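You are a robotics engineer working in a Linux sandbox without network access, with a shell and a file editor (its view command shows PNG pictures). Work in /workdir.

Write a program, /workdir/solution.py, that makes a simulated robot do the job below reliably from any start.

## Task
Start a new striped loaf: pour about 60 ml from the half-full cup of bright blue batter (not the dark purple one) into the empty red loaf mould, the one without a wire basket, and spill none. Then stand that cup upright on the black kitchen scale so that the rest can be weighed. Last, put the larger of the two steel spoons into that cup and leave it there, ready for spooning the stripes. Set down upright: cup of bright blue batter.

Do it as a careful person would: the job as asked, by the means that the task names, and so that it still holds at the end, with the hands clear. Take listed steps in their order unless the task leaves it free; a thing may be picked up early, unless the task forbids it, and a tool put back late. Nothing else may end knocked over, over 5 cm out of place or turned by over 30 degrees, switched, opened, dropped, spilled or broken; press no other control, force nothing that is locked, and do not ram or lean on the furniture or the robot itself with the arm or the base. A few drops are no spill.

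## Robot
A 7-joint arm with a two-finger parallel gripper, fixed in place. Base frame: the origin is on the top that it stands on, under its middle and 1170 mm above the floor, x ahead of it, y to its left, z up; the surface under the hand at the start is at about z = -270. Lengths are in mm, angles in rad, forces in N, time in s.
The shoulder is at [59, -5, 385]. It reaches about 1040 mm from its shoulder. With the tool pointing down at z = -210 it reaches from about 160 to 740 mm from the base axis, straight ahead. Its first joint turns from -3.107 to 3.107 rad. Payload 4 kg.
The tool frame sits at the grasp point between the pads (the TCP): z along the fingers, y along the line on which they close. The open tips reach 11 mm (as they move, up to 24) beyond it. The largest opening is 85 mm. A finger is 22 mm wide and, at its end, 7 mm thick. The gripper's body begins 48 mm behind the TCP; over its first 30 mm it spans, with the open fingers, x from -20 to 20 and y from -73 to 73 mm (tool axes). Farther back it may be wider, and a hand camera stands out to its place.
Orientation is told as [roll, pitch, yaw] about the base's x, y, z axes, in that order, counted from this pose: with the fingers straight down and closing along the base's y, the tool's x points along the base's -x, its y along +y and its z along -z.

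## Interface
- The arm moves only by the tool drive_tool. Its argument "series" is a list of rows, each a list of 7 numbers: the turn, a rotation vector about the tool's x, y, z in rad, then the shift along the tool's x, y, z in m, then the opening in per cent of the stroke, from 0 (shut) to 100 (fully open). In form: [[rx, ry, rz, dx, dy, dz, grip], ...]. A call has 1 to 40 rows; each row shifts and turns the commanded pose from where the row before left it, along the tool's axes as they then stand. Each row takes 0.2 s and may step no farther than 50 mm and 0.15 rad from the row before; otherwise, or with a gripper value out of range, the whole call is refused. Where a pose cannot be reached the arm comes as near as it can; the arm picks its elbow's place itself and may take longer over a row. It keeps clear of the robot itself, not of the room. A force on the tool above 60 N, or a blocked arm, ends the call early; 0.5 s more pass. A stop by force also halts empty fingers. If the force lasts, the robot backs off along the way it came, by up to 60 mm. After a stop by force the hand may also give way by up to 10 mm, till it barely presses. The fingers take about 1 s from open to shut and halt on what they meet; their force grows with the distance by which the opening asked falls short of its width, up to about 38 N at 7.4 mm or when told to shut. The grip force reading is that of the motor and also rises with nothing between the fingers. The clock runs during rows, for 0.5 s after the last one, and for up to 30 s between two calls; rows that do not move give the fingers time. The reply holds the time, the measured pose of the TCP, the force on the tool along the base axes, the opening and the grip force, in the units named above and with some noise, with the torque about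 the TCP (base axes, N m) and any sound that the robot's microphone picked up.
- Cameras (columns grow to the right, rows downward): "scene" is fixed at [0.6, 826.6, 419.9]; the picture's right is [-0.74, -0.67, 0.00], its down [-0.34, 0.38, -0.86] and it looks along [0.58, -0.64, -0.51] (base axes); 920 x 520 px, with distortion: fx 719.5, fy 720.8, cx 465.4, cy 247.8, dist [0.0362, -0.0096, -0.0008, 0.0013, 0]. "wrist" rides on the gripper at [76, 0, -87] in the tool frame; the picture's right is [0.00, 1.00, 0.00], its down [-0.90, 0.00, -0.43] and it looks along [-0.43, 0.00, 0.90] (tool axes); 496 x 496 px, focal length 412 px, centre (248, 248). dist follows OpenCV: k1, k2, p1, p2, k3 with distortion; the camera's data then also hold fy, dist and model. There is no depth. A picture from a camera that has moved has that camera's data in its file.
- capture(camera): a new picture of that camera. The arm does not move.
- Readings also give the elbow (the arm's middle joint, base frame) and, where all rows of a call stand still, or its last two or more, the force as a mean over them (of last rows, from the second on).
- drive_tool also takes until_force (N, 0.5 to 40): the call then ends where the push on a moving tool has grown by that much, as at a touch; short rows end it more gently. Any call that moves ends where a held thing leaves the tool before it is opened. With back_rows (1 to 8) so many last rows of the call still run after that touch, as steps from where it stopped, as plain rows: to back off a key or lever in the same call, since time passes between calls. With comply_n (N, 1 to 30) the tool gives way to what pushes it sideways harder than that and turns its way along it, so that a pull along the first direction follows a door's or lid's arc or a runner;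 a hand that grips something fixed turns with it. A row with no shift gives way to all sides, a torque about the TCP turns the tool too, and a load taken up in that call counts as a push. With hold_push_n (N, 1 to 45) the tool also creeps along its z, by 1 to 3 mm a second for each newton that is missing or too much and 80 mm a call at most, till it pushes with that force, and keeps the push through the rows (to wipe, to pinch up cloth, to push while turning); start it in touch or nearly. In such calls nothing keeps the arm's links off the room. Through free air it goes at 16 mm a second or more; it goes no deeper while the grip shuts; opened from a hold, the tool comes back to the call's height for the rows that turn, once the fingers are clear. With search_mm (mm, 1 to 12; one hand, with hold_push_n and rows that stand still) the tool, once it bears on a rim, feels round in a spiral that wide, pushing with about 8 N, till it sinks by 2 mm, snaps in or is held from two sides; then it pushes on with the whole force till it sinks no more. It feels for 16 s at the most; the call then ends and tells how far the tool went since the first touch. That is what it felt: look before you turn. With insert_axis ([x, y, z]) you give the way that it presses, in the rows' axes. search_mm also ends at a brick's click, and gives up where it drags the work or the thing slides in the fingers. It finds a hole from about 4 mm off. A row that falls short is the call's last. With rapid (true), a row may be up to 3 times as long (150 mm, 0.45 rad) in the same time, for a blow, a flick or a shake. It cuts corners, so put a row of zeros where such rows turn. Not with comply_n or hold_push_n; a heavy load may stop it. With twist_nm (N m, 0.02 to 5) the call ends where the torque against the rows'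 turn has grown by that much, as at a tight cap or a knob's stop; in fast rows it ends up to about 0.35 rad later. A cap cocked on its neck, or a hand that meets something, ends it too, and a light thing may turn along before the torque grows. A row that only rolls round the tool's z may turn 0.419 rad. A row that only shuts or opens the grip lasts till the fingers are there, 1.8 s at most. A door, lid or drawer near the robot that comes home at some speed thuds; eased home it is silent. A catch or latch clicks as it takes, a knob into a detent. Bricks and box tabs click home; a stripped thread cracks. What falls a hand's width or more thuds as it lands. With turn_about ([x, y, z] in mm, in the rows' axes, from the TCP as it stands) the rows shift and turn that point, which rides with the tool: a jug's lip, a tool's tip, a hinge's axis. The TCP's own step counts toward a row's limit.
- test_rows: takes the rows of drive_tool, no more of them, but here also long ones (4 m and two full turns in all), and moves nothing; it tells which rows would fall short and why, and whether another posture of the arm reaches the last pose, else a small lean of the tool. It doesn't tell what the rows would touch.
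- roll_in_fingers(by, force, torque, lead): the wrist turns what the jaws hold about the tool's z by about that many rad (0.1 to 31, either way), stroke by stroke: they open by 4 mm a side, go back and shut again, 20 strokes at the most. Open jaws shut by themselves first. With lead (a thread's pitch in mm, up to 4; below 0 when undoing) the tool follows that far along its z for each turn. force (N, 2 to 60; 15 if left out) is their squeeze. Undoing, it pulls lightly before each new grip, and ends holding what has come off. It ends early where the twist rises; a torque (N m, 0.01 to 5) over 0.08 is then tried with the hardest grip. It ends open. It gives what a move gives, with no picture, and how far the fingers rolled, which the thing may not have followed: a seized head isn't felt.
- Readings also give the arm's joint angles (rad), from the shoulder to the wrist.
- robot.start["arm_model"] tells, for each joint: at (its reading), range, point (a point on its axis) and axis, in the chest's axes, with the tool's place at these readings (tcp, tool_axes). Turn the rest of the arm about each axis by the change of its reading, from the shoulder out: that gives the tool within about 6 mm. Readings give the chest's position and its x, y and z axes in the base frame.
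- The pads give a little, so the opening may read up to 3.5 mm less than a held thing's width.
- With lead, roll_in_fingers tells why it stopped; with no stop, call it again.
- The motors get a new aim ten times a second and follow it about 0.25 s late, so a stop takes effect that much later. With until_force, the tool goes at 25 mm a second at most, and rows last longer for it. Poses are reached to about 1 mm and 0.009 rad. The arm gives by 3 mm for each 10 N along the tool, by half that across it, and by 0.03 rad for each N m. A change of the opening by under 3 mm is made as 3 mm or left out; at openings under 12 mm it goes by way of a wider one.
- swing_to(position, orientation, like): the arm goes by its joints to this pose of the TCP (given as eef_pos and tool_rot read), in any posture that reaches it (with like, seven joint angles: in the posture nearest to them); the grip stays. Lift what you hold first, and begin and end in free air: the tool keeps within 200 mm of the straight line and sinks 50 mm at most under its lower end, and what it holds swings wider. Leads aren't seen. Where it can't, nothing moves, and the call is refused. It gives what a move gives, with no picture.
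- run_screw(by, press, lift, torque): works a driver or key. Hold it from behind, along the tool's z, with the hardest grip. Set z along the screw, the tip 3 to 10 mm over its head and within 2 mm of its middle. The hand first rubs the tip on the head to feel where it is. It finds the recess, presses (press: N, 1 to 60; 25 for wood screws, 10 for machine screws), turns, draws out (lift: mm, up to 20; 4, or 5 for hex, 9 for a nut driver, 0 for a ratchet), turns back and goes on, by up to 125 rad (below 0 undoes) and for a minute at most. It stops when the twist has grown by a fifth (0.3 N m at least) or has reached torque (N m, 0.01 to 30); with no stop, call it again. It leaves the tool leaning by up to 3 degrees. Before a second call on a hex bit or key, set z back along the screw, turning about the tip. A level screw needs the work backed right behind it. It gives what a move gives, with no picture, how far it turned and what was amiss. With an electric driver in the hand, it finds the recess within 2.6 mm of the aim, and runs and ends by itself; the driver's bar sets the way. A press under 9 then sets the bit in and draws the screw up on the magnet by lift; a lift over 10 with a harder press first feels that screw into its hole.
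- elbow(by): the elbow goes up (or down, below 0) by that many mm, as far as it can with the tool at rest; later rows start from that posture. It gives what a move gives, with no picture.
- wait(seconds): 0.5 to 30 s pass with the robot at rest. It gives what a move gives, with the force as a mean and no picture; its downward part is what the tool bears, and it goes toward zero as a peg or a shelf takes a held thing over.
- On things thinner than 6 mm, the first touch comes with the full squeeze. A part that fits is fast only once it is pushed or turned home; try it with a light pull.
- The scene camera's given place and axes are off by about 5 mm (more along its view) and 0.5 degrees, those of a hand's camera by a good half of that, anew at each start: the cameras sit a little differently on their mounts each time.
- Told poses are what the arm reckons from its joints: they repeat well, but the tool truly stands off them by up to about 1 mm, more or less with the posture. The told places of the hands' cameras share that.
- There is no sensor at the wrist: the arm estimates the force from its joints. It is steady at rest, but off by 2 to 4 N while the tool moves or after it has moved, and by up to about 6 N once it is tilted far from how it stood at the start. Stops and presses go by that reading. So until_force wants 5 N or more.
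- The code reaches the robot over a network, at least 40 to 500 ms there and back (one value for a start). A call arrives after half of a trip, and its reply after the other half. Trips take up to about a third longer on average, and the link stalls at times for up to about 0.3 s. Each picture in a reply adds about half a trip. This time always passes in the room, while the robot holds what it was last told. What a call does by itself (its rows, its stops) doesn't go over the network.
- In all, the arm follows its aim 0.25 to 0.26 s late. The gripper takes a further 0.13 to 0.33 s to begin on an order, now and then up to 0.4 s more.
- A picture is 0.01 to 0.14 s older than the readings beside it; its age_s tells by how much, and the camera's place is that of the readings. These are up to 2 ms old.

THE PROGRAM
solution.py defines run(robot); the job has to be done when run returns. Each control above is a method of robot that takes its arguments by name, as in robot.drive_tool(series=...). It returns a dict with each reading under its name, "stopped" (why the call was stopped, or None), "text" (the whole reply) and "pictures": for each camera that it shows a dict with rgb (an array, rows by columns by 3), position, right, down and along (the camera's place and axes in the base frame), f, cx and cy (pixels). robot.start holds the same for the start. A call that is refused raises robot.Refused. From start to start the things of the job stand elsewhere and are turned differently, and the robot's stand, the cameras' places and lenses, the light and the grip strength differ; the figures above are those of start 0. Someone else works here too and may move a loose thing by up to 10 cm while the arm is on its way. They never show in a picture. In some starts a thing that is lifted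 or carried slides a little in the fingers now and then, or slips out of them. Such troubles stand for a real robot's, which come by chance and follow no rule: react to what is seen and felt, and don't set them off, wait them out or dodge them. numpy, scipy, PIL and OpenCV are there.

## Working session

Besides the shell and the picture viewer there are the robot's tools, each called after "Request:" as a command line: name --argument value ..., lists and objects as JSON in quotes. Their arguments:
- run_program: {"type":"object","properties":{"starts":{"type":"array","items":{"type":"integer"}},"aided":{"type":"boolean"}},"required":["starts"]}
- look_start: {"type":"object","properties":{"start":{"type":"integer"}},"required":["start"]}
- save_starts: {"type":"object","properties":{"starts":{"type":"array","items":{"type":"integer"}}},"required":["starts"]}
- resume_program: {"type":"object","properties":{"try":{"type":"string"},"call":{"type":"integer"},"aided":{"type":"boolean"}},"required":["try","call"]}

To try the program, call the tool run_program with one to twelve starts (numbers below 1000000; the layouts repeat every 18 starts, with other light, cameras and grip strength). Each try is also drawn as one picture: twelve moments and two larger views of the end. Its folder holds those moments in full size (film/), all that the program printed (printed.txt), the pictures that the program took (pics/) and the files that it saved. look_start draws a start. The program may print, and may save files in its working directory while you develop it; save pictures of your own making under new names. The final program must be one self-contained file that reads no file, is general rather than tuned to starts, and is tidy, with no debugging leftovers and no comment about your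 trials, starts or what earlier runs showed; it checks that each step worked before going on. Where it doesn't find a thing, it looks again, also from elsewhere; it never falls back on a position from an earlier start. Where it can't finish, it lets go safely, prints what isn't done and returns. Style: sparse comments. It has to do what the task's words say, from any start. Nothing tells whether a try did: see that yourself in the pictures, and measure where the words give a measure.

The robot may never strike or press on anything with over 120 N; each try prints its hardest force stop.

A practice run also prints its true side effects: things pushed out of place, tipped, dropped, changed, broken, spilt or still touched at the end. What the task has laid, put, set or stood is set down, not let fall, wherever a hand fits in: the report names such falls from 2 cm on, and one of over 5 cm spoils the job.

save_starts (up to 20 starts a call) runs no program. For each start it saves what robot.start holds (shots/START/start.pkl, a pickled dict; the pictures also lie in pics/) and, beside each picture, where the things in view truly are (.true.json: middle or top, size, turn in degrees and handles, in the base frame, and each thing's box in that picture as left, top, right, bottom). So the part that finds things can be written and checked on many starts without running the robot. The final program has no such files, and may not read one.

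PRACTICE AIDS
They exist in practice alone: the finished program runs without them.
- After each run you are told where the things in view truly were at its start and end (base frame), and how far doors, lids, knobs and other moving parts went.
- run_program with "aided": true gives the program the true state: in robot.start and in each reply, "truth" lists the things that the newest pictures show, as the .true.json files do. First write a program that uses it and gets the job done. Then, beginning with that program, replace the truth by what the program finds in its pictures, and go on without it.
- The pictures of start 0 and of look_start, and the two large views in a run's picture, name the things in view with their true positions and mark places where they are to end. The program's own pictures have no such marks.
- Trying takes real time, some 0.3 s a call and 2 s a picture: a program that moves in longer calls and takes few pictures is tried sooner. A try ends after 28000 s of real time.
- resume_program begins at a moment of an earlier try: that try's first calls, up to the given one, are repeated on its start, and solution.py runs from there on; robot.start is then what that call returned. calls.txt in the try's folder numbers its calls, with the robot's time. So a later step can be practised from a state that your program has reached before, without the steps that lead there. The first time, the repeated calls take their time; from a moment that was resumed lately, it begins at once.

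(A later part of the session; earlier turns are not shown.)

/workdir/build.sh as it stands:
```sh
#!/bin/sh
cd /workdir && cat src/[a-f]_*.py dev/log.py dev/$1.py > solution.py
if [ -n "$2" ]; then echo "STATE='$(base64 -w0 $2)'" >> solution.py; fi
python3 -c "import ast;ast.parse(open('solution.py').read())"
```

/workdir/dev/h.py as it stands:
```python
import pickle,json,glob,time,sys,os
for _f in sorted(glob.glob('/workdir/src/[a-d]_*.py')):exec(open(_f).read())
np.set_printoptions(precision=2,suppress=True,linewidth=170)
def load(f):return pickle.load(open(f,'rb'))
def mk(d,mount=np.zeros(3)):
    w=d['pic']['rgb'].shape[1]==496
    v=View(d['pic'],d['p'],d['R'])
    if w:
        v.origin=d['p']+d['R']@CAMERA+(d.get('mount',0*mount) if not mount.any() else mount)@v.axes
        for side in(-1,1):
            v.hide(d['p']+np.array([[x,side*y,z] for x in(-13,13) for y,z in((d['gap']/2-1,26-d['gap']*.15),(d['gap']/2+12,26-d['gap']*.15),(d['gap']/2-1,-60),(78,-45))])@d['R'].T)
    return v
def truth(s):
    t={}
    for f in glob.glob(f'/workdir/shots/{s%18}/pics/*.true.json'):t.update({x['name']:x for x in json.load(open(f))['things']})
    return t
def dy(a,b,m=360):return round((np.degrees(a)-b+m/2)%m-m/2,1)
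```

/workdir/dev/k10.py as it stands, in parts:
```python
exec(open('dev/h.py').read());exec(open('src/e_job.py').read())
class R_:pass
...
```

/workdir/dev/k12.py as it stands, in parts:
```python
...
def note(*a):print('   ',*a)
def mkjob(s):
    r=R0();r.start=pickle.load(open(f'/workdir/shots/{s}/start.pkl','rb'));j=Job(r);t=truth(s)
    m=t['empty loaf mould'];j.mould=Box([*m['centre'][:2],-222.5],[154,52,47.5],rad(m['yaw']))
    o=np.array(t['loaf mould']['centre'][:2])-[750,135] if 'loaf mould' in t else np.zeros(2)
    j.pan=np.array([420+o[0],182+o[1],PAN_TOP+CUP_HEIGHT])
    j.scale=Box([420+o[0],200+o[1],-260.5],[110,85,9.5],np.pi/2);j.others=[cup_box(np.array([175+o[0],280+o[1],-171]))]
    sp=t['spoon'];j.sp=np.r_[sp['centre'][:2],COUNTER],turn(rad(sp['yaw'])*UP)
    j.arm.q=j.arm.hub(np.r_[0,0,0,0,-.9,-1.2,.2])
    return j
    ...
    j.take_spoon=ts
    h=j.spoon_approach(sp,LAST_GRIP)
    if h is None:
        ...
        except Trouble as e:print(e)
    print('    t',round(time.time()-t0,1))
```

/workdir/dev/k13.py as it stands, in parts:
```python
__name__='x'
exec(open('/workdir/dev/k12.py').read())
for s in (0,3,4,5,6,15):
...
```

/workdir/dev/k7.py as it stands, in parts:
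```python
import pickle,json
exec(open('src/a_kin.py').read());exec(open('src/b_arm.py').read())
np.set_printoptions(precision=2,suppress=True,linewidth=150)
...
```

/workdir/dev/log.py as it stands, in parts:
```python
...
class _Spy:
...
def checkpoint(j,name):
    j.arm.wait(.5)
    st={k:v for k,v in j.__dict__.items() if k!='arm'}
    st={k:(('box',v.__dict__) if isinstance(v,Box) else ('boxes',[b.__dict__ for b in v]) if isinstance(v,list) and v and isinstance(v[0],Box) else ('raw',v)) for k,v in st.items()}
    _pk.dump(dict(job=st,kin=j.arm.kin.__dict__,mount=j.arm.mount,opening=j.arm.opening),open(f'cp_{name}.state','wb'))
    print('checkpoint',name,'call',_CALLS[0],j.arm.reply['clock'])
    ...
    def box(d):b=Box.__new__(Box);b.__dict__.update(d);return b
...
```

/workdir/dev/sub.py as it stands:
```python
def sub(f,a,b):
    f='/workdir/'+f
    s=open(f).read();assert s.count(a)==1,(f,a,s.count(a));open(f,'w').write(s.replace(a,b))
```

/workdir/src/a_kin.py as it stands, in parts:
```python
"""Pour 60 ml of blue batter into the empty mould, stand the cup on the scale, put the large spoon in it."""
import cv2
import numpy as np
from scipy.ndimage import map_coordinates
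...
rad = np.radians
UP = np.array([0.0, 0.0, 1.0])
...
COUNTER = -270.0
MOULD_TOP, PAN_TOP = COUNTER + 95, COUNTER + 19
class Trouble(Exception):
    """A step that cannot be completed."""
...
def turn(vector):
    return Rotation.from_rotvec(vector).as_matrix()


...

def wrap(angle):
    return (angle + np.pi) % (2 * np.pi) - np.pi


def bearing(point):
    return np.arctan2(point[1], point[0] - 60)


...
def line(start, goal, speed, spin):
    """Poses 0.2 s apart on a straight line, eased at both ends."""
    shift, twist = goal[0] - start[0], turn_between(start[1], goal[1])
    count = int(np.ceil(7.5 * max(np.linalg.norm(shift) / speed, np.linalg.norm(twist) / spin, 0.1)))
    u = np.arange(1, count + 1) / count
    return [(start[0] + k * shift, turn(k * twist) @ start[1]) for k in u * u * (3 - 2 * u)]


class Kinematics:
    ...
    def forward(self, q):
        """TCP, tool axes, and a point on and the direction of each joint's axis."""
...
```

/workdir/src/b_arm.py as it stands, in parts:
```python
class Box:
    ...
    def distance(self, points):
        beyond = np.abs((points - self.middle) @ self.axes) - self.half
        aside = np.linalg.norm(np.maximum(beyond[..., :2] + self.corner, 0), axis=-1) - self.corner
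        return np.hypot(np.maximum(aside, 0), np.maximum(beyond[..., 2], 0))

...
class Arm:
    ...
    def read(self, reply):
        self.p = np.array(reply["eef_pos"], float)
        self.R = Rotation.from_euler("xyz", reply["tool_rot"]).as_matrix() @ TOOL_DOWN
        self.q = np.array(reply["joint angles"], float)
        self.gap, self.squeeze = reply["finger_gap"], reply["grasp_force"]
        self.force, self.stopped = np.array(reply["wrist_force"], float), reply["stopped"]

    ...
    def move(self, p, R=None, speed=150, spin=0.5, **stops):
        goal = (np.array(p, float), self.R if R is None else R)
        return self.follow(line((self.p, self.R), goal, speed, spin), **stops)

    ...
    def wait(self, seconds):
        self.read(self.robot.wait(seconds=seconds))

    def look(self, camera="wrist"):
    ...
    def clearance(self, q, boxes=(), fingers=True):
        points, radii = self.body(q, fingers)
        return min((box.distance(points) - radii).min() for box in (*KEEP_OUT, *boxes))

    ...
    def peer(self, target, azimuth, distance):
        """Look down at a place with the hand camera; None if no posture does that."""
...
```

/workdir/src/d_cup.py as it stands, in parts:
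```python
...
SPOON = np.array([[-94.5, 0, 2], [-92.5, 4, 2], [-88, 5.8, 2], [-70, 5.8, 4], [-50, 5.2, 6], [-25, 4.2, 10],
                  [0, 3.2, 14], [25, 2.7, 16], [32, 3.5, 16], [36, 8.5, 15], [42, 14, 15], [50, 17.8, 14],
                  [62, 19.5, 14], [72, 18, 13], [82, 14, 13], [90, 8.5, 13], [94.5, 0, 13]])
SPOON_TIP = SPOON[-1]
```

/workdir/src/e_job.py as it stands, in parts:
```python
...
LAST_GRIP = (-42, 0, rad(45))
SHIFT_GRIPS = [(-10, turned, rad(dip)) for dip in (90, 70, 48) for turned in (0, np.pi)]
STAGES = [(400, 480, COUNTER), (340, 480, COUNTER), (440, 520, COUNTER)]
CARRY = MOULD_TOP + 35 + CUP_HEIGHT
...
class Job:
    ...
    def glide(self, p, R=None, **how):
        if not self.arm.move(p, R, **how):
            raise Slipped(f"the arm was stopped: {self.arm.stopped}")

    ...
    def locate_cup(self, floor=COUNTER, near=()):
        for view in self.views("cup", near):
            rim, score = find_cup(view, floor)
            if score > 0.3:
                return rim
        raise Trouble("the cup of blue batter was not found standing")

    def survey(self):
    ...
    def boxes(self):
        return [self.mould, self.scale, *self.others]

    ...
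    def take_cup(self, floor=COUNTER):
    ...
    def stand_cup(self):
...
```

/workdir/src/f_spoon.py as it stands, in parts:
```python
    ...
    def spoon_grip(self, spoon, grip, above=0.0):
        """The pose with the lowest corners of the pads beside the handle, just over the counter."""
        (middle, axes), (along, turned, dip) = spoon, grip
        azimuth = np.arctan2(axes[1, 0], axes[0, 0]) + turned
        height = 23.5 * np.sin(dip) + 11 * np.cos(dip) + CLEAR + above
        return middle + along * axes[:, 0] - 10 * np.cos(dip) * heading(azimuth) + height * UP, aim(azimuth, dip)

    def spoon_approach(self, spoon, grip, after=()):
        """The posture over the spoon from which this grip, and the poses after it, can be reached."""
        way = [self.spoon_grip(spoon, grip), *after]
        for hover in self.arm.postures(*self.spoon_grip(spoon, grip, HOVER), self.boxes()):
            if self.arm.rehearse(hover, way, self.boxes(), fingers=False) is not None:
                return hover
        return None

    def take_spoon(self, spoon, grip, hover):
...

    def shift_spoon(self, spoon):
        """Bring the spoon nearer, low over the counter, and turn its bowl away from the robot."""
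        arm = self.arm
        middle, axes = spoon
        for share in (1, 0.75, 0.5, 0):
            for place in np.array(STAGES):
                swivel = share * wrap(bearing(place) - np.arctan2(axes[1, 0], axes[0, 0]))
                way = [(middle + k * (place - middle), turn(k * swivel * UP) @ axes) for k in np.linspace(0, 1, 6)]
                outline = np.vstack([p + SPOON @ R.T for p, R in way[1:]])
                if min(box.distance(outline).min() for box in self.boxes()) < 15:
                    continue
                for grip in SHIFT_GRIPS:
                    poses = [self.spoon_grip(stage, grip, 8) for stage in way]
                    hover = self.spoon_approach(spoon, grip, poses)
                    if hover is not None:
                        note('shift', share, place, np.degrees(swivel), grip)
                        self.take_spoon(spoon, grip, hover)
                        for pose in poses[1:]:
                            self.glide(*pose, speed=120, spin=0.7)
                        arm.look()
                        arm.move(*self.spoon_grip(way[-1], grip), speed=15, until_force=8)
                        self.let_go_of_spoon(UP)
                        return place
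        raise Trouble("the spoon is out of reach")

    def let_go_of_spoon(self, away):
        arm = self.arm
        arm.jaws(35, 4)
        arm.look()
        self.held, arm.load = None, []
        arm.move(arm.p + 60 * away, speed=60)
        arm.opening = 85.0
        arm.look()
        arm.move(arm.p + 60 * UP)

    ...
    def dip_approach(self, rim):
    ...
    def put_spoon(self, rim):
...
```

```bash
cd /workdir && python3 - <<'E'
exec(open('/workdir/dev/sub.py').read())
s=open('src/f_spoon.py').read()
a=s.index('    def shift_spoon');b=s.index('    def let_go_of_spoon')
s=s[:a]+'''    def plan_shift(self, middle, axes):
        """A grip and a way that bring the spoon nearer and turn its bowl away from the robot.

        At the limit of its reach the hand comes askew, and the closing pads swing the spoon into line.
        """
        for skew, share, place in product(rad([0, 12, -12, 24, -24, 34, -34]), (1, 0.75, 0.5, 0), np.array(STAGES)):
            swivel = share * wrap(bearing(place) - yaw_of(axes) - skew)
            way = [(middle + k * (place - middle), turn((skew + k * swivel) * UP) @ axes) for k in np.linspace(0, 1, 6)]
            outline = np.vstack([p + SPOON @ R.T for p, R in way[1:]])
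            if min(box.distance(outline).min() for box in self.boxes()) > 15:
                for grip in SHIFT_GRIPS:
                    hover = self.spoon_approach(way[0], grip, [self.spoon_grip(stage, grip, 8) for stage in way])
                    if hover is not None:
                        note('shift', np.degrees(skew).round(), share, place, round(np.degrees(swivel)), np.degrees(grip[1:]))
                        return way, grip, hover
        raise Trouble("the spoon is out of reach")

    def shift_spoon(self, spoon):
        way, grip, hover = self.plan_shift(*spoon)
        self.take_spoon(way[0], grip, hover)
        for stage in way[1:]:
            self.glide(*self.spoon_grip(stage, grip, 8), speed=120, spin=0.7)
        self.arm.look()
        self.arm.move(*self.spoon_grip(way[-1], grip), speed=15, until_force=8)
        self.let_go_of_spoon(UP)
        return way[-1][0]

'''+s[b:]
s=s.replace("azimuth = np.arctan2(axes[1, 0], axes[0, 0]) + turned","azimuth = yaw_of(axes) + turned")
open('src/f_spoon.py','w').write(s)
sub('src/e_job.py','[(-10, turned, rad(dip)) for dip in (90, 70, 48)','[(0, turned, rad(dip)) for dip in (90, 70, 58, 46)')
sub('src/a_kin.py','import cv2\n','from itertools import product\n\nimport cv2\n')
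sub('src/a_kin.py','def wrap(','''def yaw_of(axes):
    return np.arctan2(axes[1, 0], axes[0, 0])


def wrap(''')
s=open('dev/k12.py').read()
s=s.replace("o=np.array(t['loaf mould']['centre'][:2])-[750,135] if 'loaf mould' in t else np.zeros(2)","o=np.array(t['kitchen scale pan']['centre'][:2])-[420,182] if 'kitchen scale pan' in t else np.zeros(2)")
a=s.index("    h=j.spoon_approach");b=s.index("    print('    t'")
s=s[:a]+'''    for k in range(4):
        h=j.spoon_approach(sp,LAST_GRIP)
        if h is not None:break
        try:way,grip,hv=j.plan_shift(*sp);sp=way[-1];j.arm.q=hv
        except Trouble as e:print(e);break
    if h is not None:
        print('    direct',h)
        p,R=j.spoon_grip(sp,LAST_GRIP);j.held=R.T@(sp[0]-p),R.T@sp[1];j.arm.q=h
        j.arm.load=[[*(j.held[0]+j.held[1]@SPOON_TIP),10]]
        try:
            az,hv=j.dip_approach(j.pan);print('    dip',round(np.degrees(az-bearing(j.pan))),hv,round(j.arm.clearance(hv)),j.arm.kin.forward(hv)[2][3])
        except Trouble as e:print(e)
'''+s[b:]
open('dev/k12.py','w').write(s)
E
python3 dev/k12.py
```

```text
Traceback (most recent call last):
  File "/workdir/dev/k12.py", line 21, in <module>
    j=mkjob(s);t0=time.time();sp=j.sp
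  File "/workdir/dev/k12.py", line 13, in mkjob
    o=np.array(t['kitchen scale pan']['centre'][:2])-[420,182] if 'kitchen scale pan' in t else np.zeros(2)
               ~~~~~~~~~~~~~~~~~~~~~~^^^^^^^^^^
KeyError: 'centre'
```

```bash
cd /workdir && python3 - <<'E'
exec(open('/workdir/dev/h.py').read())
for s in range(18):print(s,truth(s).get('kitchen scale pan'))
E
```

```text
0 {'name': 'kitchen scale pan', 'top': [420.0, 182.0, -251.0], 'size': [146.0, 140.0], 'yaw': 180.0}
1 {'name': 'kitchen scale pan', 'top': [370.0, 232.0, -251.0], 'size': [146.0, 140.0], 'yaw': 180.0}
2 {'name': 'kitchen scale pan', 'top': [420.0, 182.0, -251.0], 'size': [146.0, 140.0], 'yaw': 180.0}
3 {'name': 'kitchen scale pan', 'top': [420.0, 182.0, -251.0], 'size': [146.0, 140.0], 'yaw': 180.0}
4 {'name': 'kitchen scale pan', 'top': [420.0, 182.0, -251.0], 'size': [146.0, 140.0], 'yaw': 180.0}
5 {'name': 'kitchen scale pan', 'top': [420.0, 182.0, -251.0], 'size': [146.0, 140.0], 'yaw': 180.0}
6 {'name': 'kitchen scale pan', 'top': [420.0, 182.0, -251.0], 'size': [146.0, 140.0], 'yaw': 180.0}
7 {'name': 'kitchen scale pan', 'top': [370.0, 182.0, -251.0], 'size': [146.0, 140.0], 'yaw': 180.0}
8 {'name': 'kitchen scale pan', 'top': [370.0, 232.0, -251.0], 'size': [146.0, 140.0], 'yaw': 180.0}
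9 {'name': 'kitchen scale pan', 'top': [420.0, 232.0, -251.0], 'size': [146.0, 140.0], 'yaw': 180.0}
10 {'name': 'kitchen scale pan', 'top': [420.0, 182.0, -251.0], 'size': [146.0, 140.0], 'yaw': 180.0}
11 {'name': 'kitchen scale pan', 'top': [370.0, 182.0, -251.0], 'size': [146.0, 140.0], 'yaw': 180.0}
12 {'name': 'kitchen scale pan', 'top': [420.0, 182.0, -251.0], 'size': [146.0, 140.0], 'yaw': 180.0}
13 {'name': 'kitchen scale pan', 'top': [420.0, 182.0, -251.0], 'size': [146.0, 140.0], 'yaw': 180.0}
14 {'name': 'kitchen scale pan', 'top': [420.0, 182.0, -251.0], 'size': [146.0, 140.0], 'yaw': 180.0}
15 {'name': 'kitchen scale pan', 'top': [420.0, 182.0, -251.0], 'size': [146.0, 140.0], 'yaw': 180.0}
16 {'name': 'kitchen scale pan', 'top': [370.0, 182.0, -251.0], 'size': [146.0, 140.0], 'yaw': 180.0}
17 {'name': 'kitchen scale pan', 'top': [370.0, 182.0, -251.0], 'size': [146.0, 140.0], 'yaw': 180.0}
```

```bash
cd /workdir && sed -i "s/t\['kitchen scale pan'\]\['centre'\]/t['kitchen scale pan']['top']/" dev/k12.py && python3 dev/k12.py
```

```text
0 [ 420.  182. -152.]
    shift 0.0 0 [ 400.  480. -270.] 0 [180.  46.]
    shift 0.0 1 [ 400.  480. -270.] -151 [ 0. 90.]
    direct [ 1.02  1.52  0.08  1.95  0.01 -1.11 -0.1 ]
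    dip 115 [ 1.22  1.21  0.91  2.08  1.58 -0.48  0.08] 39 [202.27 368.29 530.33]
    t 1.3
1 [ 370.  232. -152.]
    shift 0.0 0.75 [ 340.  480. -270.] 111 [180.  70.]
    direct [ 1.55  1.49  0.08  1.79 -0.98 -0.78 -0.22]
    dip -20 [ 1.17  1.22  0.91  1.88 -1.09  1.12  0.65] 33 [221.71 362.75 524.34]
    t 1.7
2 [ 420.  182. -152.]
    direct [ 0.97  1.56  0.09  1.13 -1.16 -0.43  0.54]
    dip -20 [ 0.99  1.23  0.91  1.82 -1.07  1.14  0.61] 14 [286.48 327.25 521.67]
    t 0.1
3 [ 420.  182. -152.]
the spoon is out of reach
    t 7.6
4 [ 420.  182. -152.]
    shift 24.0 1 [ 400.  480. -270.] 44 [ 0. 58.]
    direct [-1.87 -1.59 -2.7   1.94  0.1  -1.12 -0.58]
    dip 100 [-1.97 -1.22 -2.21  1.99  1.86 -0.53 -0.41] 46 [200.24 371.61 524.59]
    t 2.6
5 [ 420.  182. -152.]
    shift 24.0 0 [ 400.  480. -270.] 0 [180.  46.]
    shift 0.0 1 [ 400.  480. -270.] -152 [ 0. 90.]
    direct [ 1.02  1.52  0.08  1.95  0.01 -1.11 -0.1 ]
    dip 115 [ 1.22  1.21  0.91  2.08  1.57 -0.48  0.08] 39 [202.45 368.25 530.43]
    t 3.6
6 [ 420.  182. -152.]
    shift 24.0 0.5 [ 400.  480. -270.] -65 [180.  70.]
    direct [ 0.53  1.53  0.09  1.25  1.85 -0.92 -0.46]
    dip 100 [ 1.22  1.21  0.91  2.03  1.84 -0.51 -0.42] 40 [202.98 368.79 528.98]
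    t 4.2
7 [ 370.  182. -152.]
    shift 0.0 1 [ 400.  480. -270.] 173 [ 0. 90.]
    direct [ 1.02  1.52  0.08  1.95  0.01 -1.11 -0.1 ]
    dip 85 [ 1.31  1.21  0.91  2.13  1.86 -0.53 -0.67] 61 [168.64 379.87 530.27]
    t 0.1
8 [ 370.  232. -152.]
    shift 0.0 0.5 [ 400.  480. -270.] -57 [180.  70.]
    direct [ 0.54  1.5   0.09  1.39  1.64 -0.86 -0.34]
    dip 100 [ 1.41  1.21  0.91  2.09  1.76 -0.5  -0.34] 86 [130.97 388.62 529.98]
    t 1.8
9 [ 420.  232. -152.]
    direct [ 0.72  1.49  0.09  1.44  1.24 -0.77 -0.32]
    dip 115 [ 1.3   1.21  0.91  2.    1.7  -0.49 -0.05] 60 [171.94 379.5  528.33]
    t 0.1
10 [ 420.  182. -152.]
    direct [ 1.07  1.52  0.09  1.31 -1.14 -0.53  0.35]
    dip -20 [ 0.98  1.23  0.91  1.82 -1.07  1.14  0.61] 14 [286.46 327.15 521.58]
    t 0.1
11 [ 370.  182. -152.]
    direct [ 1.51  1.52  0.09  1.29 -1.9  -0.74  0.5 ]
    dip -20 [ 1.08  1.21  0.91  1.98 -1.13  1.09  0.73] 16 [254.22 344.96 527.68]
    t 0.1
12 [ 420.  182. -152.]
    direct [ 1.24  1.59  0.09  1.01 -1.92 -0.7   0.82]
    dip -5 [ 1.02  1.23  0.91  1.81 -1.    1.1   0.79] 16 [276.74 334.11 521.12]
    t 0.1
13 [ 420.  182. -152.]
    shift 0.0 0.75 [ 340.  480. -270.] -122 [180.  70.]
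    direct [-2.25 -1.55 -2.67  1.73  1.01 -1.25 -0.19]
    dip 115 [-1.97 -1.21 -2.22  2.04  1.61 -0.5   0.08] 45 [199.49 370.77 526.64]
    t 1.7
14 [ 420.  182. -152.]
    direct [ 0.43  1.49  0.09  1.51  1.24 -0.81 -0.24]
    dip 115 [ 1.22  1.21  0.91  2.08  1.57 -0.48  0.08] 39 [202.41 368.46 530.42]
    t 0.1
15 [ 420.  182. -152.]
    shift 24.0 1 [ 400.  480. -270.] 54 [ 0. 58.]
    direct [ 1.02  1.52  0.08  1.95  0.01 -1.11 -0.1 ]
    dip 115 [ 1.22  1.21  0.91  2.08  1.57 -0.48  0.08] 39 [202.49 368.47 530.35]
    t 2.0
16 [ 370.  182. -152.]
    shift 0.0 0.5 [ 340.  480. -270.] -70 [180.  58.]
    direct [ 0.59  1.52  0.09  1.28  1.92 -0.95 -0.41]
    dip 85 [ 1.31  1.21  0.91  2.13  1.86 -0.53 -0.67] 61 [168.49 379.81 530.25]
    t 1.4
17 [ 370.  182. -152.]
    direct [-1.87 -1.63 -2.65  1.01 -2.53 -0.52  1.09]
    dip 10 [-2.04 -1.22 -2.22  1.93 -1.    0.98  1.1 ] 33 [226.44 361.22 522.84]
    t 0.1
```

```bash
cd /workdir && python3 - <<'E'
exec(open('/workdir/dev/sub.py').read())
sub('src/e_job.py','(440, 520, COUNTER)]','(470, 545, COUNTER)]')
sub('src/f_spoon.py','''for box in self.boxes()) > 15:''','''for box in self.boxes()) > 15 and outline[-17:, 1].max() < 600:''')
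E
python3 dev/k12.py | grep -A3 '^3 '
cat > dev/e14.py <<'E'
def TOUCH(j,spoon,grip):
    arm=j.arm
    if getattr(j,'touched',0)>1:return
    j.touched=getattr(j,'touched',0)+1
    arm.wait(.5);f0=arm.force.copy()
    arm.move(*j.spoon_grip(spoon,grip,-6),speed=5,until_force=7);arm.wait(.5)
    print('touch',np.degrees(grip[2]).round(),'dz',round(arm.p[2]-j.spoon_grip(spoon,grip)[0][2],1),'F',arm.force-f0,'gap',arm.gap)
    j.glide(*j.spoon_grip(spoon,grip,5),speed=20)
def run(robot):
    j=Job(robot);arm=j.arm;j.survey();j.take_cup()
    j.stand_cup()
    rim=j.locate_cup(PAN_TOP,[j.scale.middle[:2]]);j.rim=rim
    checkpoint(j,'stood')
    j.put_spoon(rim)
    arm.peer(rim-40*UP,rad(-15),300)
    arm.peer(rim-40*UP,rad(-125),260)
E
./build.sh e14
```

```text
3 [ 420.  182. -152.]
the spoon is out of reach
    t 5.5
4 [ 420.  182. -152.]
```

Request:
run_program --starts '[0,3,5,7,9,10,13,15]' --aided true

```text
start 0: the program crashed; ended at 296 s after 162 calls; force stops 0; side effects: none; picture: runs/021_start0/film.png
truly, at the start (base frame, mm): cup of blue batter middle [441.0, 386.0, -220.0], turned -55.0 degrees; empty loaf mould middle [711.0, 326.0, -222.0], turned 172.0 degrees; kitchen scale pan top [420.0, 182.0, -251.0], turned 180.0 degrees; spoon middle [688.0, 529.0, -261.0], turned -154.0 degrees; rainbow soap loaf middle [750.0, 134.0, -218.0]; wire basket middle [752.0, 135.0, -213.0], turned -169.0 degrees; loaf mould middle [750.0, 135.0, -217.0], turned -169.0 degrees; cup of green batter middle [880.0, 10.0, -220.0], turned 180.0 degrees; cup of purple batter middle [780.0, -115.0, -220.0], turned -165.0 degrees; cup of orange batter middle [675.0, -100.0, -220.0], turned 170.0 degrees; alcohol spray trigger middle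 [454.0, -150.0, -90.0], turned to -0.0 degrees (shut 0.0, open 20.0); cup of yellow batter middle [570.0, -125.0, -220.0], turned -175.0 degrees
truly, at the end (base frame, mm): cup of blue batter middle [420.0, 184.0, -201.0], turned -91.0 degrees; empty loaf mould middle [711.0, 326.0, -222.0], turned 172.0 degrees; spoon middle [418.0, 453.0, -261.0], turned 38.0 degrees; swirl stick middle [275.0, 220.0, -267.0], turned -89.0 degrees; kitchen scale middle [420.0, 200.0, -260.0], turned 180.0 degrees; empty mixing cup middle [175.0, 280.0, -220.0], turned 180.0 degrees; teaspoon middle [485.0, 79.0, -263.0], turned -100.0 degrees; bottle of patchouli oil middle [390.0, 20.0, -213.0], turned 170.0 degrees
truly, parts that move: alcohol spray trigger turns from 0 (shut) to 20 (open) degrees: -0 at the start, -0 to -0 on the way, -0 at the end; kitchen scale tare button slides from 0 (shut) to 2 (open) mm: -0 at the start, -0 to -0 on the way, -0 at the end; microwave door turns from 0 (shut) to 100 (open) degrees: 0 at the start, 0 to 0 on the way, 0 at the end; microwave turntable turns from 0 (shut) to 90 (open) degrees: 0 at the start, 0 to 0 on the way, 0 at the end
checkpoint stood call 45 86.8
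touch 46.0 dz -0.9 F [-0.8 -0.1  0.3] gap 31.9
touch 90.0 dz -1.1 F [-0.8  0.  -2. ] gap 31.5
Traceback (most recent call last):
  File "solution.py", line 959, in run
    j.put_spoon(rim)
    ~~~~~~~~~~~^^^^^
  File "solution.py", line 860, in put_spoon
    self.glide(arm.p + 40 * UP, speed=80)
    ~~~~~~~~~~^^^^^^^^^^^^^^^^^^^^^^^^^^^
  File "solution.py", line 596, in glide
    raise Slipped(f"the arm was stopped: {self.arm.stopped}")
<run_path>.Slipped: the arm was stopped: stopped in row 4: the held thing left the tool; the commanded pose is now the measured one

start 3: the program crashed; ended at 70 s after 43 calls; force stops 0; side effects: none; picture: runs/021_start3/film.png
truly, at the start (base frame, mm): cup of blue batter middle [500.0, 370.0, -220.0], turned 180.0 degrees; empty loaf mould middle [719.0, 382.0, -222.0], turned -13.0 degrees; kitchen scale pan top [420.0, 182.0, -251.0], turned 180.0 degrees; spoon middle [631.0, 547.0, -261.0], turned 20.0 degrees; lid middle [390.0, 20.0, -161.0], turned 170.0 degrees; alcohol spray trigger middle [454.0, -150.0, -90.0], turned to -0.0 degrees (shut 0.0, open 20.0); bottle of patchouli oil middle [390.0, 20.0, -213.0], turned 170.0 degrees; teaspoon middle [485.0, 79.0, -263.0], turned -99.0 degrees; kitchen scale middle [420.0, 200.0, -260.0], turned 180.0 degrees; alcohol spray middle [428.0, -135.0, -158.0], turned 150.0 degrees; rainbow soap loaf middle [750.0, 134.0, -218.0]; wire basket middle [752.0, 135.0, -213.0], turned -169.0 degrees; loaf mould middle [750.0, 135.0, -217.0], turned -169.0 degrees; kitchen scale tare button middle [365.0, 286.0, -251.0], slid to -0.0 (shut 0.0, open 2.0); cup of yellow batter middle [570.0, -125.0, -220.0], turned -175.0 degrees; cup of orange batter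 middle [675.0, -100.0, -220.0], turned 170.0 degrees
truly, at the end (base frame, mm): cup of blue batter middle [419.0, 186.0, -201.0], turned 140.0 degrees; empty loaf mould middle [719.0, 382.0, -222.0], turned -13.0 degrees; spoon middle [631.0, 547.0, -261.0], turned 20.0 degrees; kitchen scale middle [420.0, 200.0, -260.0], turned 180.0 degrees
truly, parts that move: alcohol spray trigger turns from 0 (shut) to 20 (open) degrees: -0 at the start, -0 to -0 on the way, -0 at the end; kitchen scale tare button slides from 0 (shut) to 2 (open) mm: -0 at the start, -0 to -0 on the way, -0 at the end; microwave door turns from 0 (shut) to 100 (open) degrees: 0 at the start, 0 to 0 on the way, 0 at the end; microwave turntable turns from 0 (shut) to 90 (open) degrees: 0 at the start, 0 to 0 on the way, 0 at the end
checkpoint stood call 40 65.8
Traceback (most recent call last):
  File "solution.py", line 959, in run
    j.put_spoon(rim)
    ~~~~~~~~~~~^^^^^
  File "solution.py", line 857, in put_spoon
    spoon = self.locate_spoon([self.shift_spoon(spoon)[:2]])
                               ~~~~~~~~~~~~~~~~^^^^^^^
  File "solution.py", line 812, in shift_spoon
    way, grip, hover = self.plan_shift(*spoon)
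                       ~~~~~~~~~~~~~~~^^^^^^^^
  File "solution.py", line 809, in plan_shift
    raise Trouble("the spoon is out of reach")
<run_path>.Trouble: the spoon is out of reach

start 5: the program ran to its end; ended at 255 s after 155 calls; force stops 0; side effects: none; picture: runs/021_start5/film.png
truly, at the start (base frame, mm): cup of blue batter middle [427.0, 384.0, -220.0], turned -62.0 degrees; empty loaf mould middle [750.0, 370.0, -222.0], turned 180.0 degrees; kitchen scale pan top [420.0, 182.0, -251.0], turned 180.0 degrees; spoon middle [680.0, 528.0, -261.0], turned -177.0 degrees; lid middle [390.0, 20.0, -161.0], turned 170.0 degrees; alcohol spray trigger middle [454.0, -150.0, -90.0], turned to -0.0 degrees (shut 0.0, open 20.0); bottle of patchouli oil middle [390.0, 20.0, -213.0], turned 170.0 degrees; kitchen scale middle [420.0, 200.0, -260.0], turned 180.0 degrees; teaspoon middle [485.0, 79.0, -263.0], turned -99.0 degrees; kitchen scale tare button middle [365.0, 286.0, -251.0], slid to -0.0 (shut 0.0, open 2.0); alcohol spray middle [428.0, -135.0, -158.0], turned 150.0 degrees; rainbow soap loaf middle [750.0, 134.0, -218.0]; wire basket middle [752.0, 135.0, -213.0], turned -169.0 degrees; swirl stick middle [275.0, 220.0, -267.0], turned -89.0 degrees; loaf mould middle [750.0, 135.0, -217.0], turned -169.0 degrees
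truly, at the end (base frame, mm): cup of blue batter middle [420.0, 187.0, -201.0], turned -102.0 degrees; empty loaf mould middle [750.0, 370.0, -222.0], turned 180.0 degrees; spoon middle [444.0, 168.0, -166.0], turned 151.0 degrees; kitchen scale middle [420.0, 200.0, -260.0], turned 180.0 degrees; kitchen scale tare button middle [365.0, 286.0, -251.0], slid to -0.0 (shut 0.0, open 2.0); lid middle [390.0, 20.0, -161.0], turned 170.0 degrees; swirl stick middle [275.0, 220.0, -267.0], turned -89.0 degrees; teaspoon middle [485.0, 79.0, -263.0], turned -100.0 degrees; bottle of patchouli oil middle [390.0, 20.0, -213.0], turned 170.0 degrees; empty mixing cup middle [175.0, 280.0, -220.0], turned 180.0 degrees; wire basket middle [752.0, 135.0, -213.0], turned -169.0 degrees; rainbow soap loaf middle [750.0, 134.0, -218.0]; loaf mould middle [750.0, 135.0, -217.0], turned -169.0 degrees; alcohol spray trigger middle [454.0, -150.0, -90.0], turned to -0.0 degrees (shut 0.0, open 20.0); alcohol spray middle [428.0, -135.0, -158.0], turned 150.0 degrees; cup of yellow batter middle [570.0, -125.0, -220.0], turned -175.0 degrees
truly, parts that move: alcohol spray trigger turns from 0 (shut) to 20 (open) degrees: -0 at the start, -0 to -0 on the way, -0 at the end; kitchen scale tare button slides from 0 (shut) to 2 (open) mm: -0 at the start, -0 to -0 on the way, -0 at the end; microwave door turns from 0 (shut) to 100 (open) degrees: 0 at the start, 0 to 0 on the way, 0 at the end
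checkpoint stood call 40 68.0
touch 46.0 dz -1.6 F [-2.8 -0.1  0.8] gap 31.8
touch 90.0 dz -1.2 F [0.8 0.1 1.1] gap 31.8

start 7: the program ran to its end; ended at 223 s after 132 calls; force stops 0; side effects: none; picture: runs/021_start7/film.png
truly, at the start (base frame, mm): cup of blue batter middle [371.0, 372.0, -220.0], turned -91.0 degrees; empty loaf mould middle [688.0, 372.0, -222.0], turned -5.0 degrees; kitchen scale pan top [370.0, 182.0, -251.0], turned 180.0 degrees; spoon middle [454.0, 527.0, -261.0], turned -118.0 degrees
truly, at the end (base frame, mm): cup of blue batter middle [366.0, 187.0, -201.0], turned -124.0 degrees; empty loaf mould middle [688.0, 372.0, -222.0], turned -5.0 degrees; kitchen scale pan top [370.0, 182.0, -251.0], turned 180.0 degrees; spoon middle [379.0, 155.0, -163.0], turned 117.0 degrees; kitchen scale middle [370.0, 200.0, -260.0], turned 180.0 degrees; kitchen scale tare button middle [315.0, 286.0, -251.0], slid to -0.0 (shut 0.0, open 2.0); lid middle [340.0, 20.0, -161.0], turned 170.0 degrees; swirl stick middle [225.0, 220.0, -267.0], turned -89.0 degrees; teaspoon middle [435.0, 79.0, -263.0], turned -100.0 degrees; bottle of patchouli oil middle [340.0, 20.0, -213.0], turned 170.0 degrees; empty mixing cup middle [125.0, 280.0, -220.0], turned 180.0 degrees; wire basket middle [702.0, 135.0, -213.0], turned -169.0 degrees; rainbow soap loaf middle [700.0, 134.0, -218.0]; loaf mould middle [700.0, 135.0, -217.0], turned -169.0 degrees; alcohol spray trigger middle [404.0, -150.0, -90.0], turned to -0.0 degrees (shut 0.0, open 20.0); alcohol spray middle [378.0, -135.0, -158.0], turned 150.0 degrees
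truly, parts that move: kitchen scale tare button slides from 0 (shut) to 2 (open) mm: -0 at the start, -0 to -0 on the way, -0 at the end; microwave door turns from 0 (shut) to 100 (open) degrees: 0 at the start, 0 to 0 on the way, 0 at the end; microwave power dial turns from 0 (shut) to 180 (open) degrees: 180 at the start, 180 to 180 on the way, 180 at the end; microwave timer dial turns from 0 (shut) to 300 (open) degrees: 0 at the start, 0 to 0 on the way, 0 at the end; top right drawer unit drawer slides from 0 (shut) to 475 (open) mm: 0 at the start, 0 to 0 on the way, 0 at the end; alcohol spray trigger turns from 0 (shut) to 20 (open) degrees: -0 at the start, -0 to -0 on the way, -0 at the end; right bench cupboard door turns from 0 (shut) to 108 (open) degrees: 0 at the start, 0 to 0 on the way, 0 at the end
checkpoint stood call 42 72.9
touch 90.0 dz -0.7 F [-0.2  2.3 -0.9] gap 31.6
touch 45.0 dz -0.9 F [-0.9 -1.   1.4] gap 32.1

start 9: the program crashed; ended at 43 s after 23 calls; force stops 0; side effects: none; picture: runs/021_start9/film.png
truly, at the start (base frame, mm): cup of blue batter middle [500.0, 435.0, -220.0], turned 85.0 degrees; empty loaf mould middle [750.0, 420.0, -222.0], turned 180.0 degrees; kitchen scale pan top [420.0, 232.0, -251.0], turned 180.0 degrees; spoon middle [400.0, 564.0, -261.0], turned 99.0 degrees; lid middle [390.0, 70.0, -161.0], turned 170.0 degrees; kitchen scale tare button middle [365.0, 336.0, -251.0], slid to -0.0 (shut 0.0, open 2.0); kitchen scale middle [420.0, 250.0, -260.0], turned 180.0 degrees; bottle of patchouli oil middle [390.0, 70.0, -213.0], turned 170.0 degrees; swirl stick middle [275.0, 270.0, -267.0], turned -89.0 degrees; empty mixing cup middle [175.0, 330.0, -220.0], turned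 180.0 degrees; teaspoon middle [485.0, 130.0, -263.0], turned -99.0 degrees; alcohol spray trigger middle [454.0, -100.0, -90.0], turned to -0.0 degrees (shut 0.0, open 20.0)
truly, at the end (base frame, mm): cup of blue batter middle [500.0, 435.0, -220.0], turned 85.0 degrees; empty loaf mould middle [750.0, 420.0, -222.0], turned 180.0 degrees; kitchen scale pan top [420.0, 232.0, -251.0], turned 180.0 degrees; spoon middle [400.0, 564.0, -261.0], turned 99.0 degrees; kitchen scale middle [420.0, 250.0, -260.0], turned 180.0 degrees; swirl stick middle [275.0, 270.0, -267.0], turned -89.0 degrees; teaspoon middle [485.0, 130.0, -263.0], turned -99.0 degrees; empty mixing cup middle [175.0, 330.0, -220.0], turned 180.0 degrees; wire basket middle [752.0, 186.0, -213.0], turned -169.0 degrees; rainbow soap loaf middle [750.0, 185.0, -218.0]; loaf mould middle [750.0, 185.0, -217.0], turned -169.0 degrees; bottle of patchouli oil middle [390.0, 70.0, -213.0], turned 170.0 degrees; lid middle [390.0, 70.0, -161.0], turned 170.0 degrees
truly, parts that move: kitchen scale tare button slides from 0 (shut) to 2 (open) mm: -0 at the start, -0 to -0 on the way, -0 at the end; alcohol spray trigger turns from 0 (shut) to 20 (open) degrees: -0 at the start, -0 to -0 on the way, -0 at the end; microwave door turns from 0 (shut) to 100 (open) degrees: 0 at the start, 0 to 0 on the way, 0 at the end; microwave turntable turns from 0 (shut) to 90 (open) degrees: 0 at the start, 0 to 0 on the way, 0 at the end
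Traceback (most recent call last):
  File "solution.py", line 955, in run
    j=Job(robot);arm=j.arm;j.survey();j.take_cup()
                                      ~~~~~~~~~~^^
  File "solution.py", line 663, in take_cup
    raise Slipped("the cup is no longer where it stood")
<run_path>.Slipped: the cup is no longer where it stood

start 10: the program crashed; ended at 104 s after 66 calls; force stops 0; side effects: none; picture: runs/021_start10/film.png
truly, at the start (base frame, mm): cup of blue batter middle [500.0, 370.0, -220.0], turned 180.0 degrees; empty loaf mould middle [733.0, 296.0, -222.0], turned -1.0 degrees; kitchen scale pan top [420.0, 182.0, -251.0], turned 180.0 degrees; spoon middle [592.0, 503.0, -261.0], turned 13.0 degrees; kitchen scale tare button middle [365.0, 286.0, -251.0], slid to -0.0 (shut 0.0, open 2.0); empty mixing cup middle [175.0, 280.0, -220.0], turned 180.0 degrees; swirl stick middle [275.0, 220.0, -267.0], turned -89.0 degrees; kitchen scale middle [420.0, 200.0, -260.0], turned 180.0 degrees; lid middle [390.0, 20.0, -161.0], turned 170.0 degrees; microwave door middle [16.0, 142.0, -129.0], turned to 0.0 degrees (shut 0.0, open 100.0)
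truly, at the end (base frame, mm): cup of blue batter middle [420.0, 188.0, -201.0], turned 140.0 degrees; empty loaf mould middle [733.0, 296.0, -222.0], turned -1.0 degrees; spoon middle [586.0, 494.0, -261.0], turned 7.0 degrees; kitchen scale tare button middle [365.0, 286.0, -251.0], slid to -0.0 (shut 0.0, open 2.0); kitchen scale middle [420.0, 200.0, -260.0], turned 180.0 degrees; swirl stick middle [275.0, 220.0, -267.0], turned -89.0 degrees; wire basket middle [752.0, 135.0, -213.0], turned -169.0 degrees; rainbow soap loaf middle [750.0, 134.0, -218.0]; loaf mould middle [750.0, 135.0, -217.0], turned -169.0 degrees; empty mixing cup middle [175.0, 280.0, -220.0], turned 180.0 degrees
truly, parts that move: kitchen scale tare button slides from 0 (shut) to 2 (open) mm: -0 at the start, -0 to -0 on the way, -0 at the end; microwave door turns from 0 (shut) to 100 (open) degrees: 0 at the start, 0 to 0 on the way, 0 at the end; microwave turntable turns from 0 (shut) to 90 (open) degrees: 0 at the start, 0 to 0 on the way, 0 at the end; alcohol spray trigger turns from 0 (shut) to 20 (open) degrees: -0 at the start, -0 to -0 on the way, -0 at the end
checkpoint stood call 43 69.9
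touch 45.0 dz -1.2 F [0.6 0.6 2.4] gap 32.4
Traceback (most recent call last):
  File "solution.py", line 959, in run
    j.put_spoon(rim)
    ~~~~~~~~~~~^^^^^
  File "solution.py", line 862, in put_spoon
    self.glide(arm.p + 130 * UP)
    ~~~~~~~~~~^^^^^^^^^^^^^^^^^^
  File "solution.py", line 596, in glide
    raise Slipped(f"the arm was stopped: {self.arm.stopped}")
<run_path>.Slipped: the arm was stopped: stopped in row 6: the held thing left the tool; the commanded pose is now the measured one

start 13: the program ran to its end; ended at 231 s after 138 calls; force stops 0; side effects: none; picture: runs/021_start13/film.png
truly, at the start (base frame, mm): cup of blue batter middle [452.0, 382.0, -220.0], turned 77.0 degrees; empty loaf mould middle [747.0, 318.0, -222.0], turned -8.0 degrees; kitchen scale pan top [420.0, 182.0, -251.0], turned 180.0 degrees; spoon middle [497.0, 532.0, -261.0], turned -138.0 degrees; lid middle [390.0, 20.0, -161.0], turned 170.0 degrees; alcohol spray trigger middle [454.0, -150.0, -90.0], turned to -0.0 degrees (shut 0.0, open 20.0); bottle of patchouli oil middle [390.0, 20.0, -213.0], turned 170.0 degrees; kitchen roll middle [280.0, -150.0, -155.0], turned 180.0 degrees; alcohol spray middle [428.0, -135.0, -158.0], turned 150.0 degrees; microwave plug middle [355.0, -241.0, -100.0], turned 180.0 degrees; teaspoon middle [485.0, 79.0, -263.0], turned -99.0 degrees; kitchen scale middle [420.0, 200.0, -260.0], turned 180.0 degrees; kitchen scale tare button middle [365.0, 286.0, -251.0], slid to -0.0 (shut 0.0, open 2.0); swirl stick middle [275.0, 220.0, -267.0], turned -89.0 degrees; microwave door middle [16.0, 142.0, -129.0], turned to 0.0 degrees (shut 0.0, open 100.0); cup of yellow batter middle [570.0, -125.0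, -220.0], turned -175.0 degrees
truly, at the end (base frame, mm): cup of blue batter middle [421.0, 186.0, -201.0], turned 25.0 degrees; empty loaf mould middle [747.0, 318.0, -222.0], turned -8.0 degrees; spoon middle [445.0, 169.0, -166.0], turned 132.0 degrees; kitchen scale middle [420.0, 200.0, -260.0], turned 180.0 degrees; kitchen scale tare button middle [365.0, 286.0, -251.0], slid to -0.0 (shut 0.0, open 2.0); lid middle [390.0, 20.0, -161.0], turned 170.0 degrees; teaspoon middle [485.0, 79.0, -263.0], turned -100.0 degrees; swirl stick middle [275.0, 220.0, -267.0], turned -89.0 degrees; bottle of patchouli oil middle [390.0, 20.0, -213.0], turned 170.0 degrees; empty mixing cup middle [175.0, 280.0, -220.0], turned 180.0 degrees; wire basket middle [752.0, 135.0, -213.0], turned -169.0 degrees; rainbow soap loaf middle [750.0, 134.0, -218.0]; loaf mould middle [750.0, 135.0, -217.0], turned -169.0 degrees; alcohol spray trigger middle [454.0, -150.0, -90.0], turned to -0.0 degrees (shut 0.0, open 20.0); alcohol spray middle [428.0, -135.0, -158.0], turned 150.0 degrees; cup of yellow batter middle [570.0, -125.0, -220.0], turned -175.0 degrees
truly, parts that move: alcohol spray trigger turns from 0 (shut) to 20 (open) degrees: -0 at the start, -0 to -0 on the way, -0 at the end; kitchen scale tare button slides from 0 (shut) to 2 (open) mm: -0 at the start, -0 to -0 on the way, -0 at the end; microwave door turns from 0 (shut) to 100 (open) degrees: 0 at the start, 0 to 0 on the way, 0 at the end
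checkpoint stood call 48 82.5
touch 70.0 dz -1.1 F [0.7 0.4 0.2] gap 31.7
touch 45.0 dz -1.3 F [1.  1.  0.2] gap 32.0

start 15: the program ran to its end; ended at 250 s after 130 calls; force stops 0; side effects: none; picture: runs/021_start15/film.png
truly, at the start (base frame, mm): cup of blue batter middle [500.0, 370.0, -220.0], turned 180.0 degrees; empty loaf mould middle [717.0, 359.0, -222.0], turned 178.0 degrees; kitchen scale pan top [420.0, 182.0, -251.0], turned 180.0 degrees; spoon middle [530.0, 564.0, -261.0], turned -23.0 degrees; lid middle [390.0, 20.0, -161.0], turned 170.0 degrees; kitchen scale tare button middle [365.0, 286.0, -251.0], slid to -0.0 (shut 0.0, open 2.0); kitchen scale middle [420.0, 200.0, -260.0], turned 180.0 degrees; bottle of patchouli oil middle [390.0, 20.0, -213.0], turned 170.0 degrees; swirl stick middle [275.0, 220.0, -267.0], turned -89.0 degrees; empty mixing cup middle [175.0, 280.0, -220.0], turned 180.0 degrees; teaspoon middle [485.0, 80.0, -263.0], turned -99.0 degrees; alcohol spray trigger middle [454.0, -150.0, -90.0], turned to -0.0 degrees (shut 0.0, open 20.0)
truly, at the end (base frame, mm): cup of blue batter middle [421.0, 184.0, -201.0], turned 138.0 degrees; empty loaf mould middle [717.0, 359.0, -222.0], turned 178.0 degrees; kitchen scale pan top [420.0, 182.0, -251.0], turned 180.0 degrees; spoon middle [446.0, 163.0, -165.0], turned 146.0 degrees; kitchen scale middle [420.0, 200.0, -260.0], turned 180.0 degrees; kitchen scale tare button middle [365.0, 286.0, -251.0], slid to -0.0 (shut 0.0, open 2.0); lid middle [390.0, 20.0, -161.0], turned 170.0 degrees; teaspoon middle [485.0, 79.0, -263.0], turned -100.0 degrees; swirl stick middle [275.0, 220.0, -267.0], turned -89.0 degrees; bottle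 of patchouli oil middle [390.0, 20.0, -213.0], turned 170.0 degrees; empty mixing cup middle [175.0, 280.0, -220.0], turned 180.0 degrees; wire basket middle [752.0, 136.0, -213.0], turned -169.0 degrees; rainbow soap loaf middle [750.0, 135.0, -218.0]; loaf mould middle [750.0, 135.0, -217.0], turned -169.0 degrees; alcohol spray trigger middle [454.0, -150.0, -90.0], turned to -0.0 degrees (shut 0.0, open 20.0); alcohol spray middle [428.0, -135.0, -158.0], turned 150.0 degrees
truly, parts that move: kitchen scale tare button slides from 0 (shut) to 2 (open) mm: -0 at the start, -0 to -0 on the way, -0 at the end; alcohol spray trigger turns from 0 (shut) to 20 (open) degrees: -0 at the start, -0 to -0 on the way, -0 at the end; microwave door turns from 0 (shut) to 100 (open) degrees: 0 at the start, 0 to 0 on the way, 0 at the end; microwave turntable turns from 0 (shut) to 90 (open) degrees: 0 at the start, 0 to 0 on the way, 0 at the end; right bench cupboard door turns from 0 (shut) to 108 (open) degrees: 0 at the start, 0 to 0 on the way, 0 at the end
checkpoint stood call 42 83.0
touch 58.0 dz -1.1 F [1.1 0.7 1.8] gap 32.0
touch 45.0 dz -1.1 F [-1.4  0.9 -0.4] gap 32.4
```

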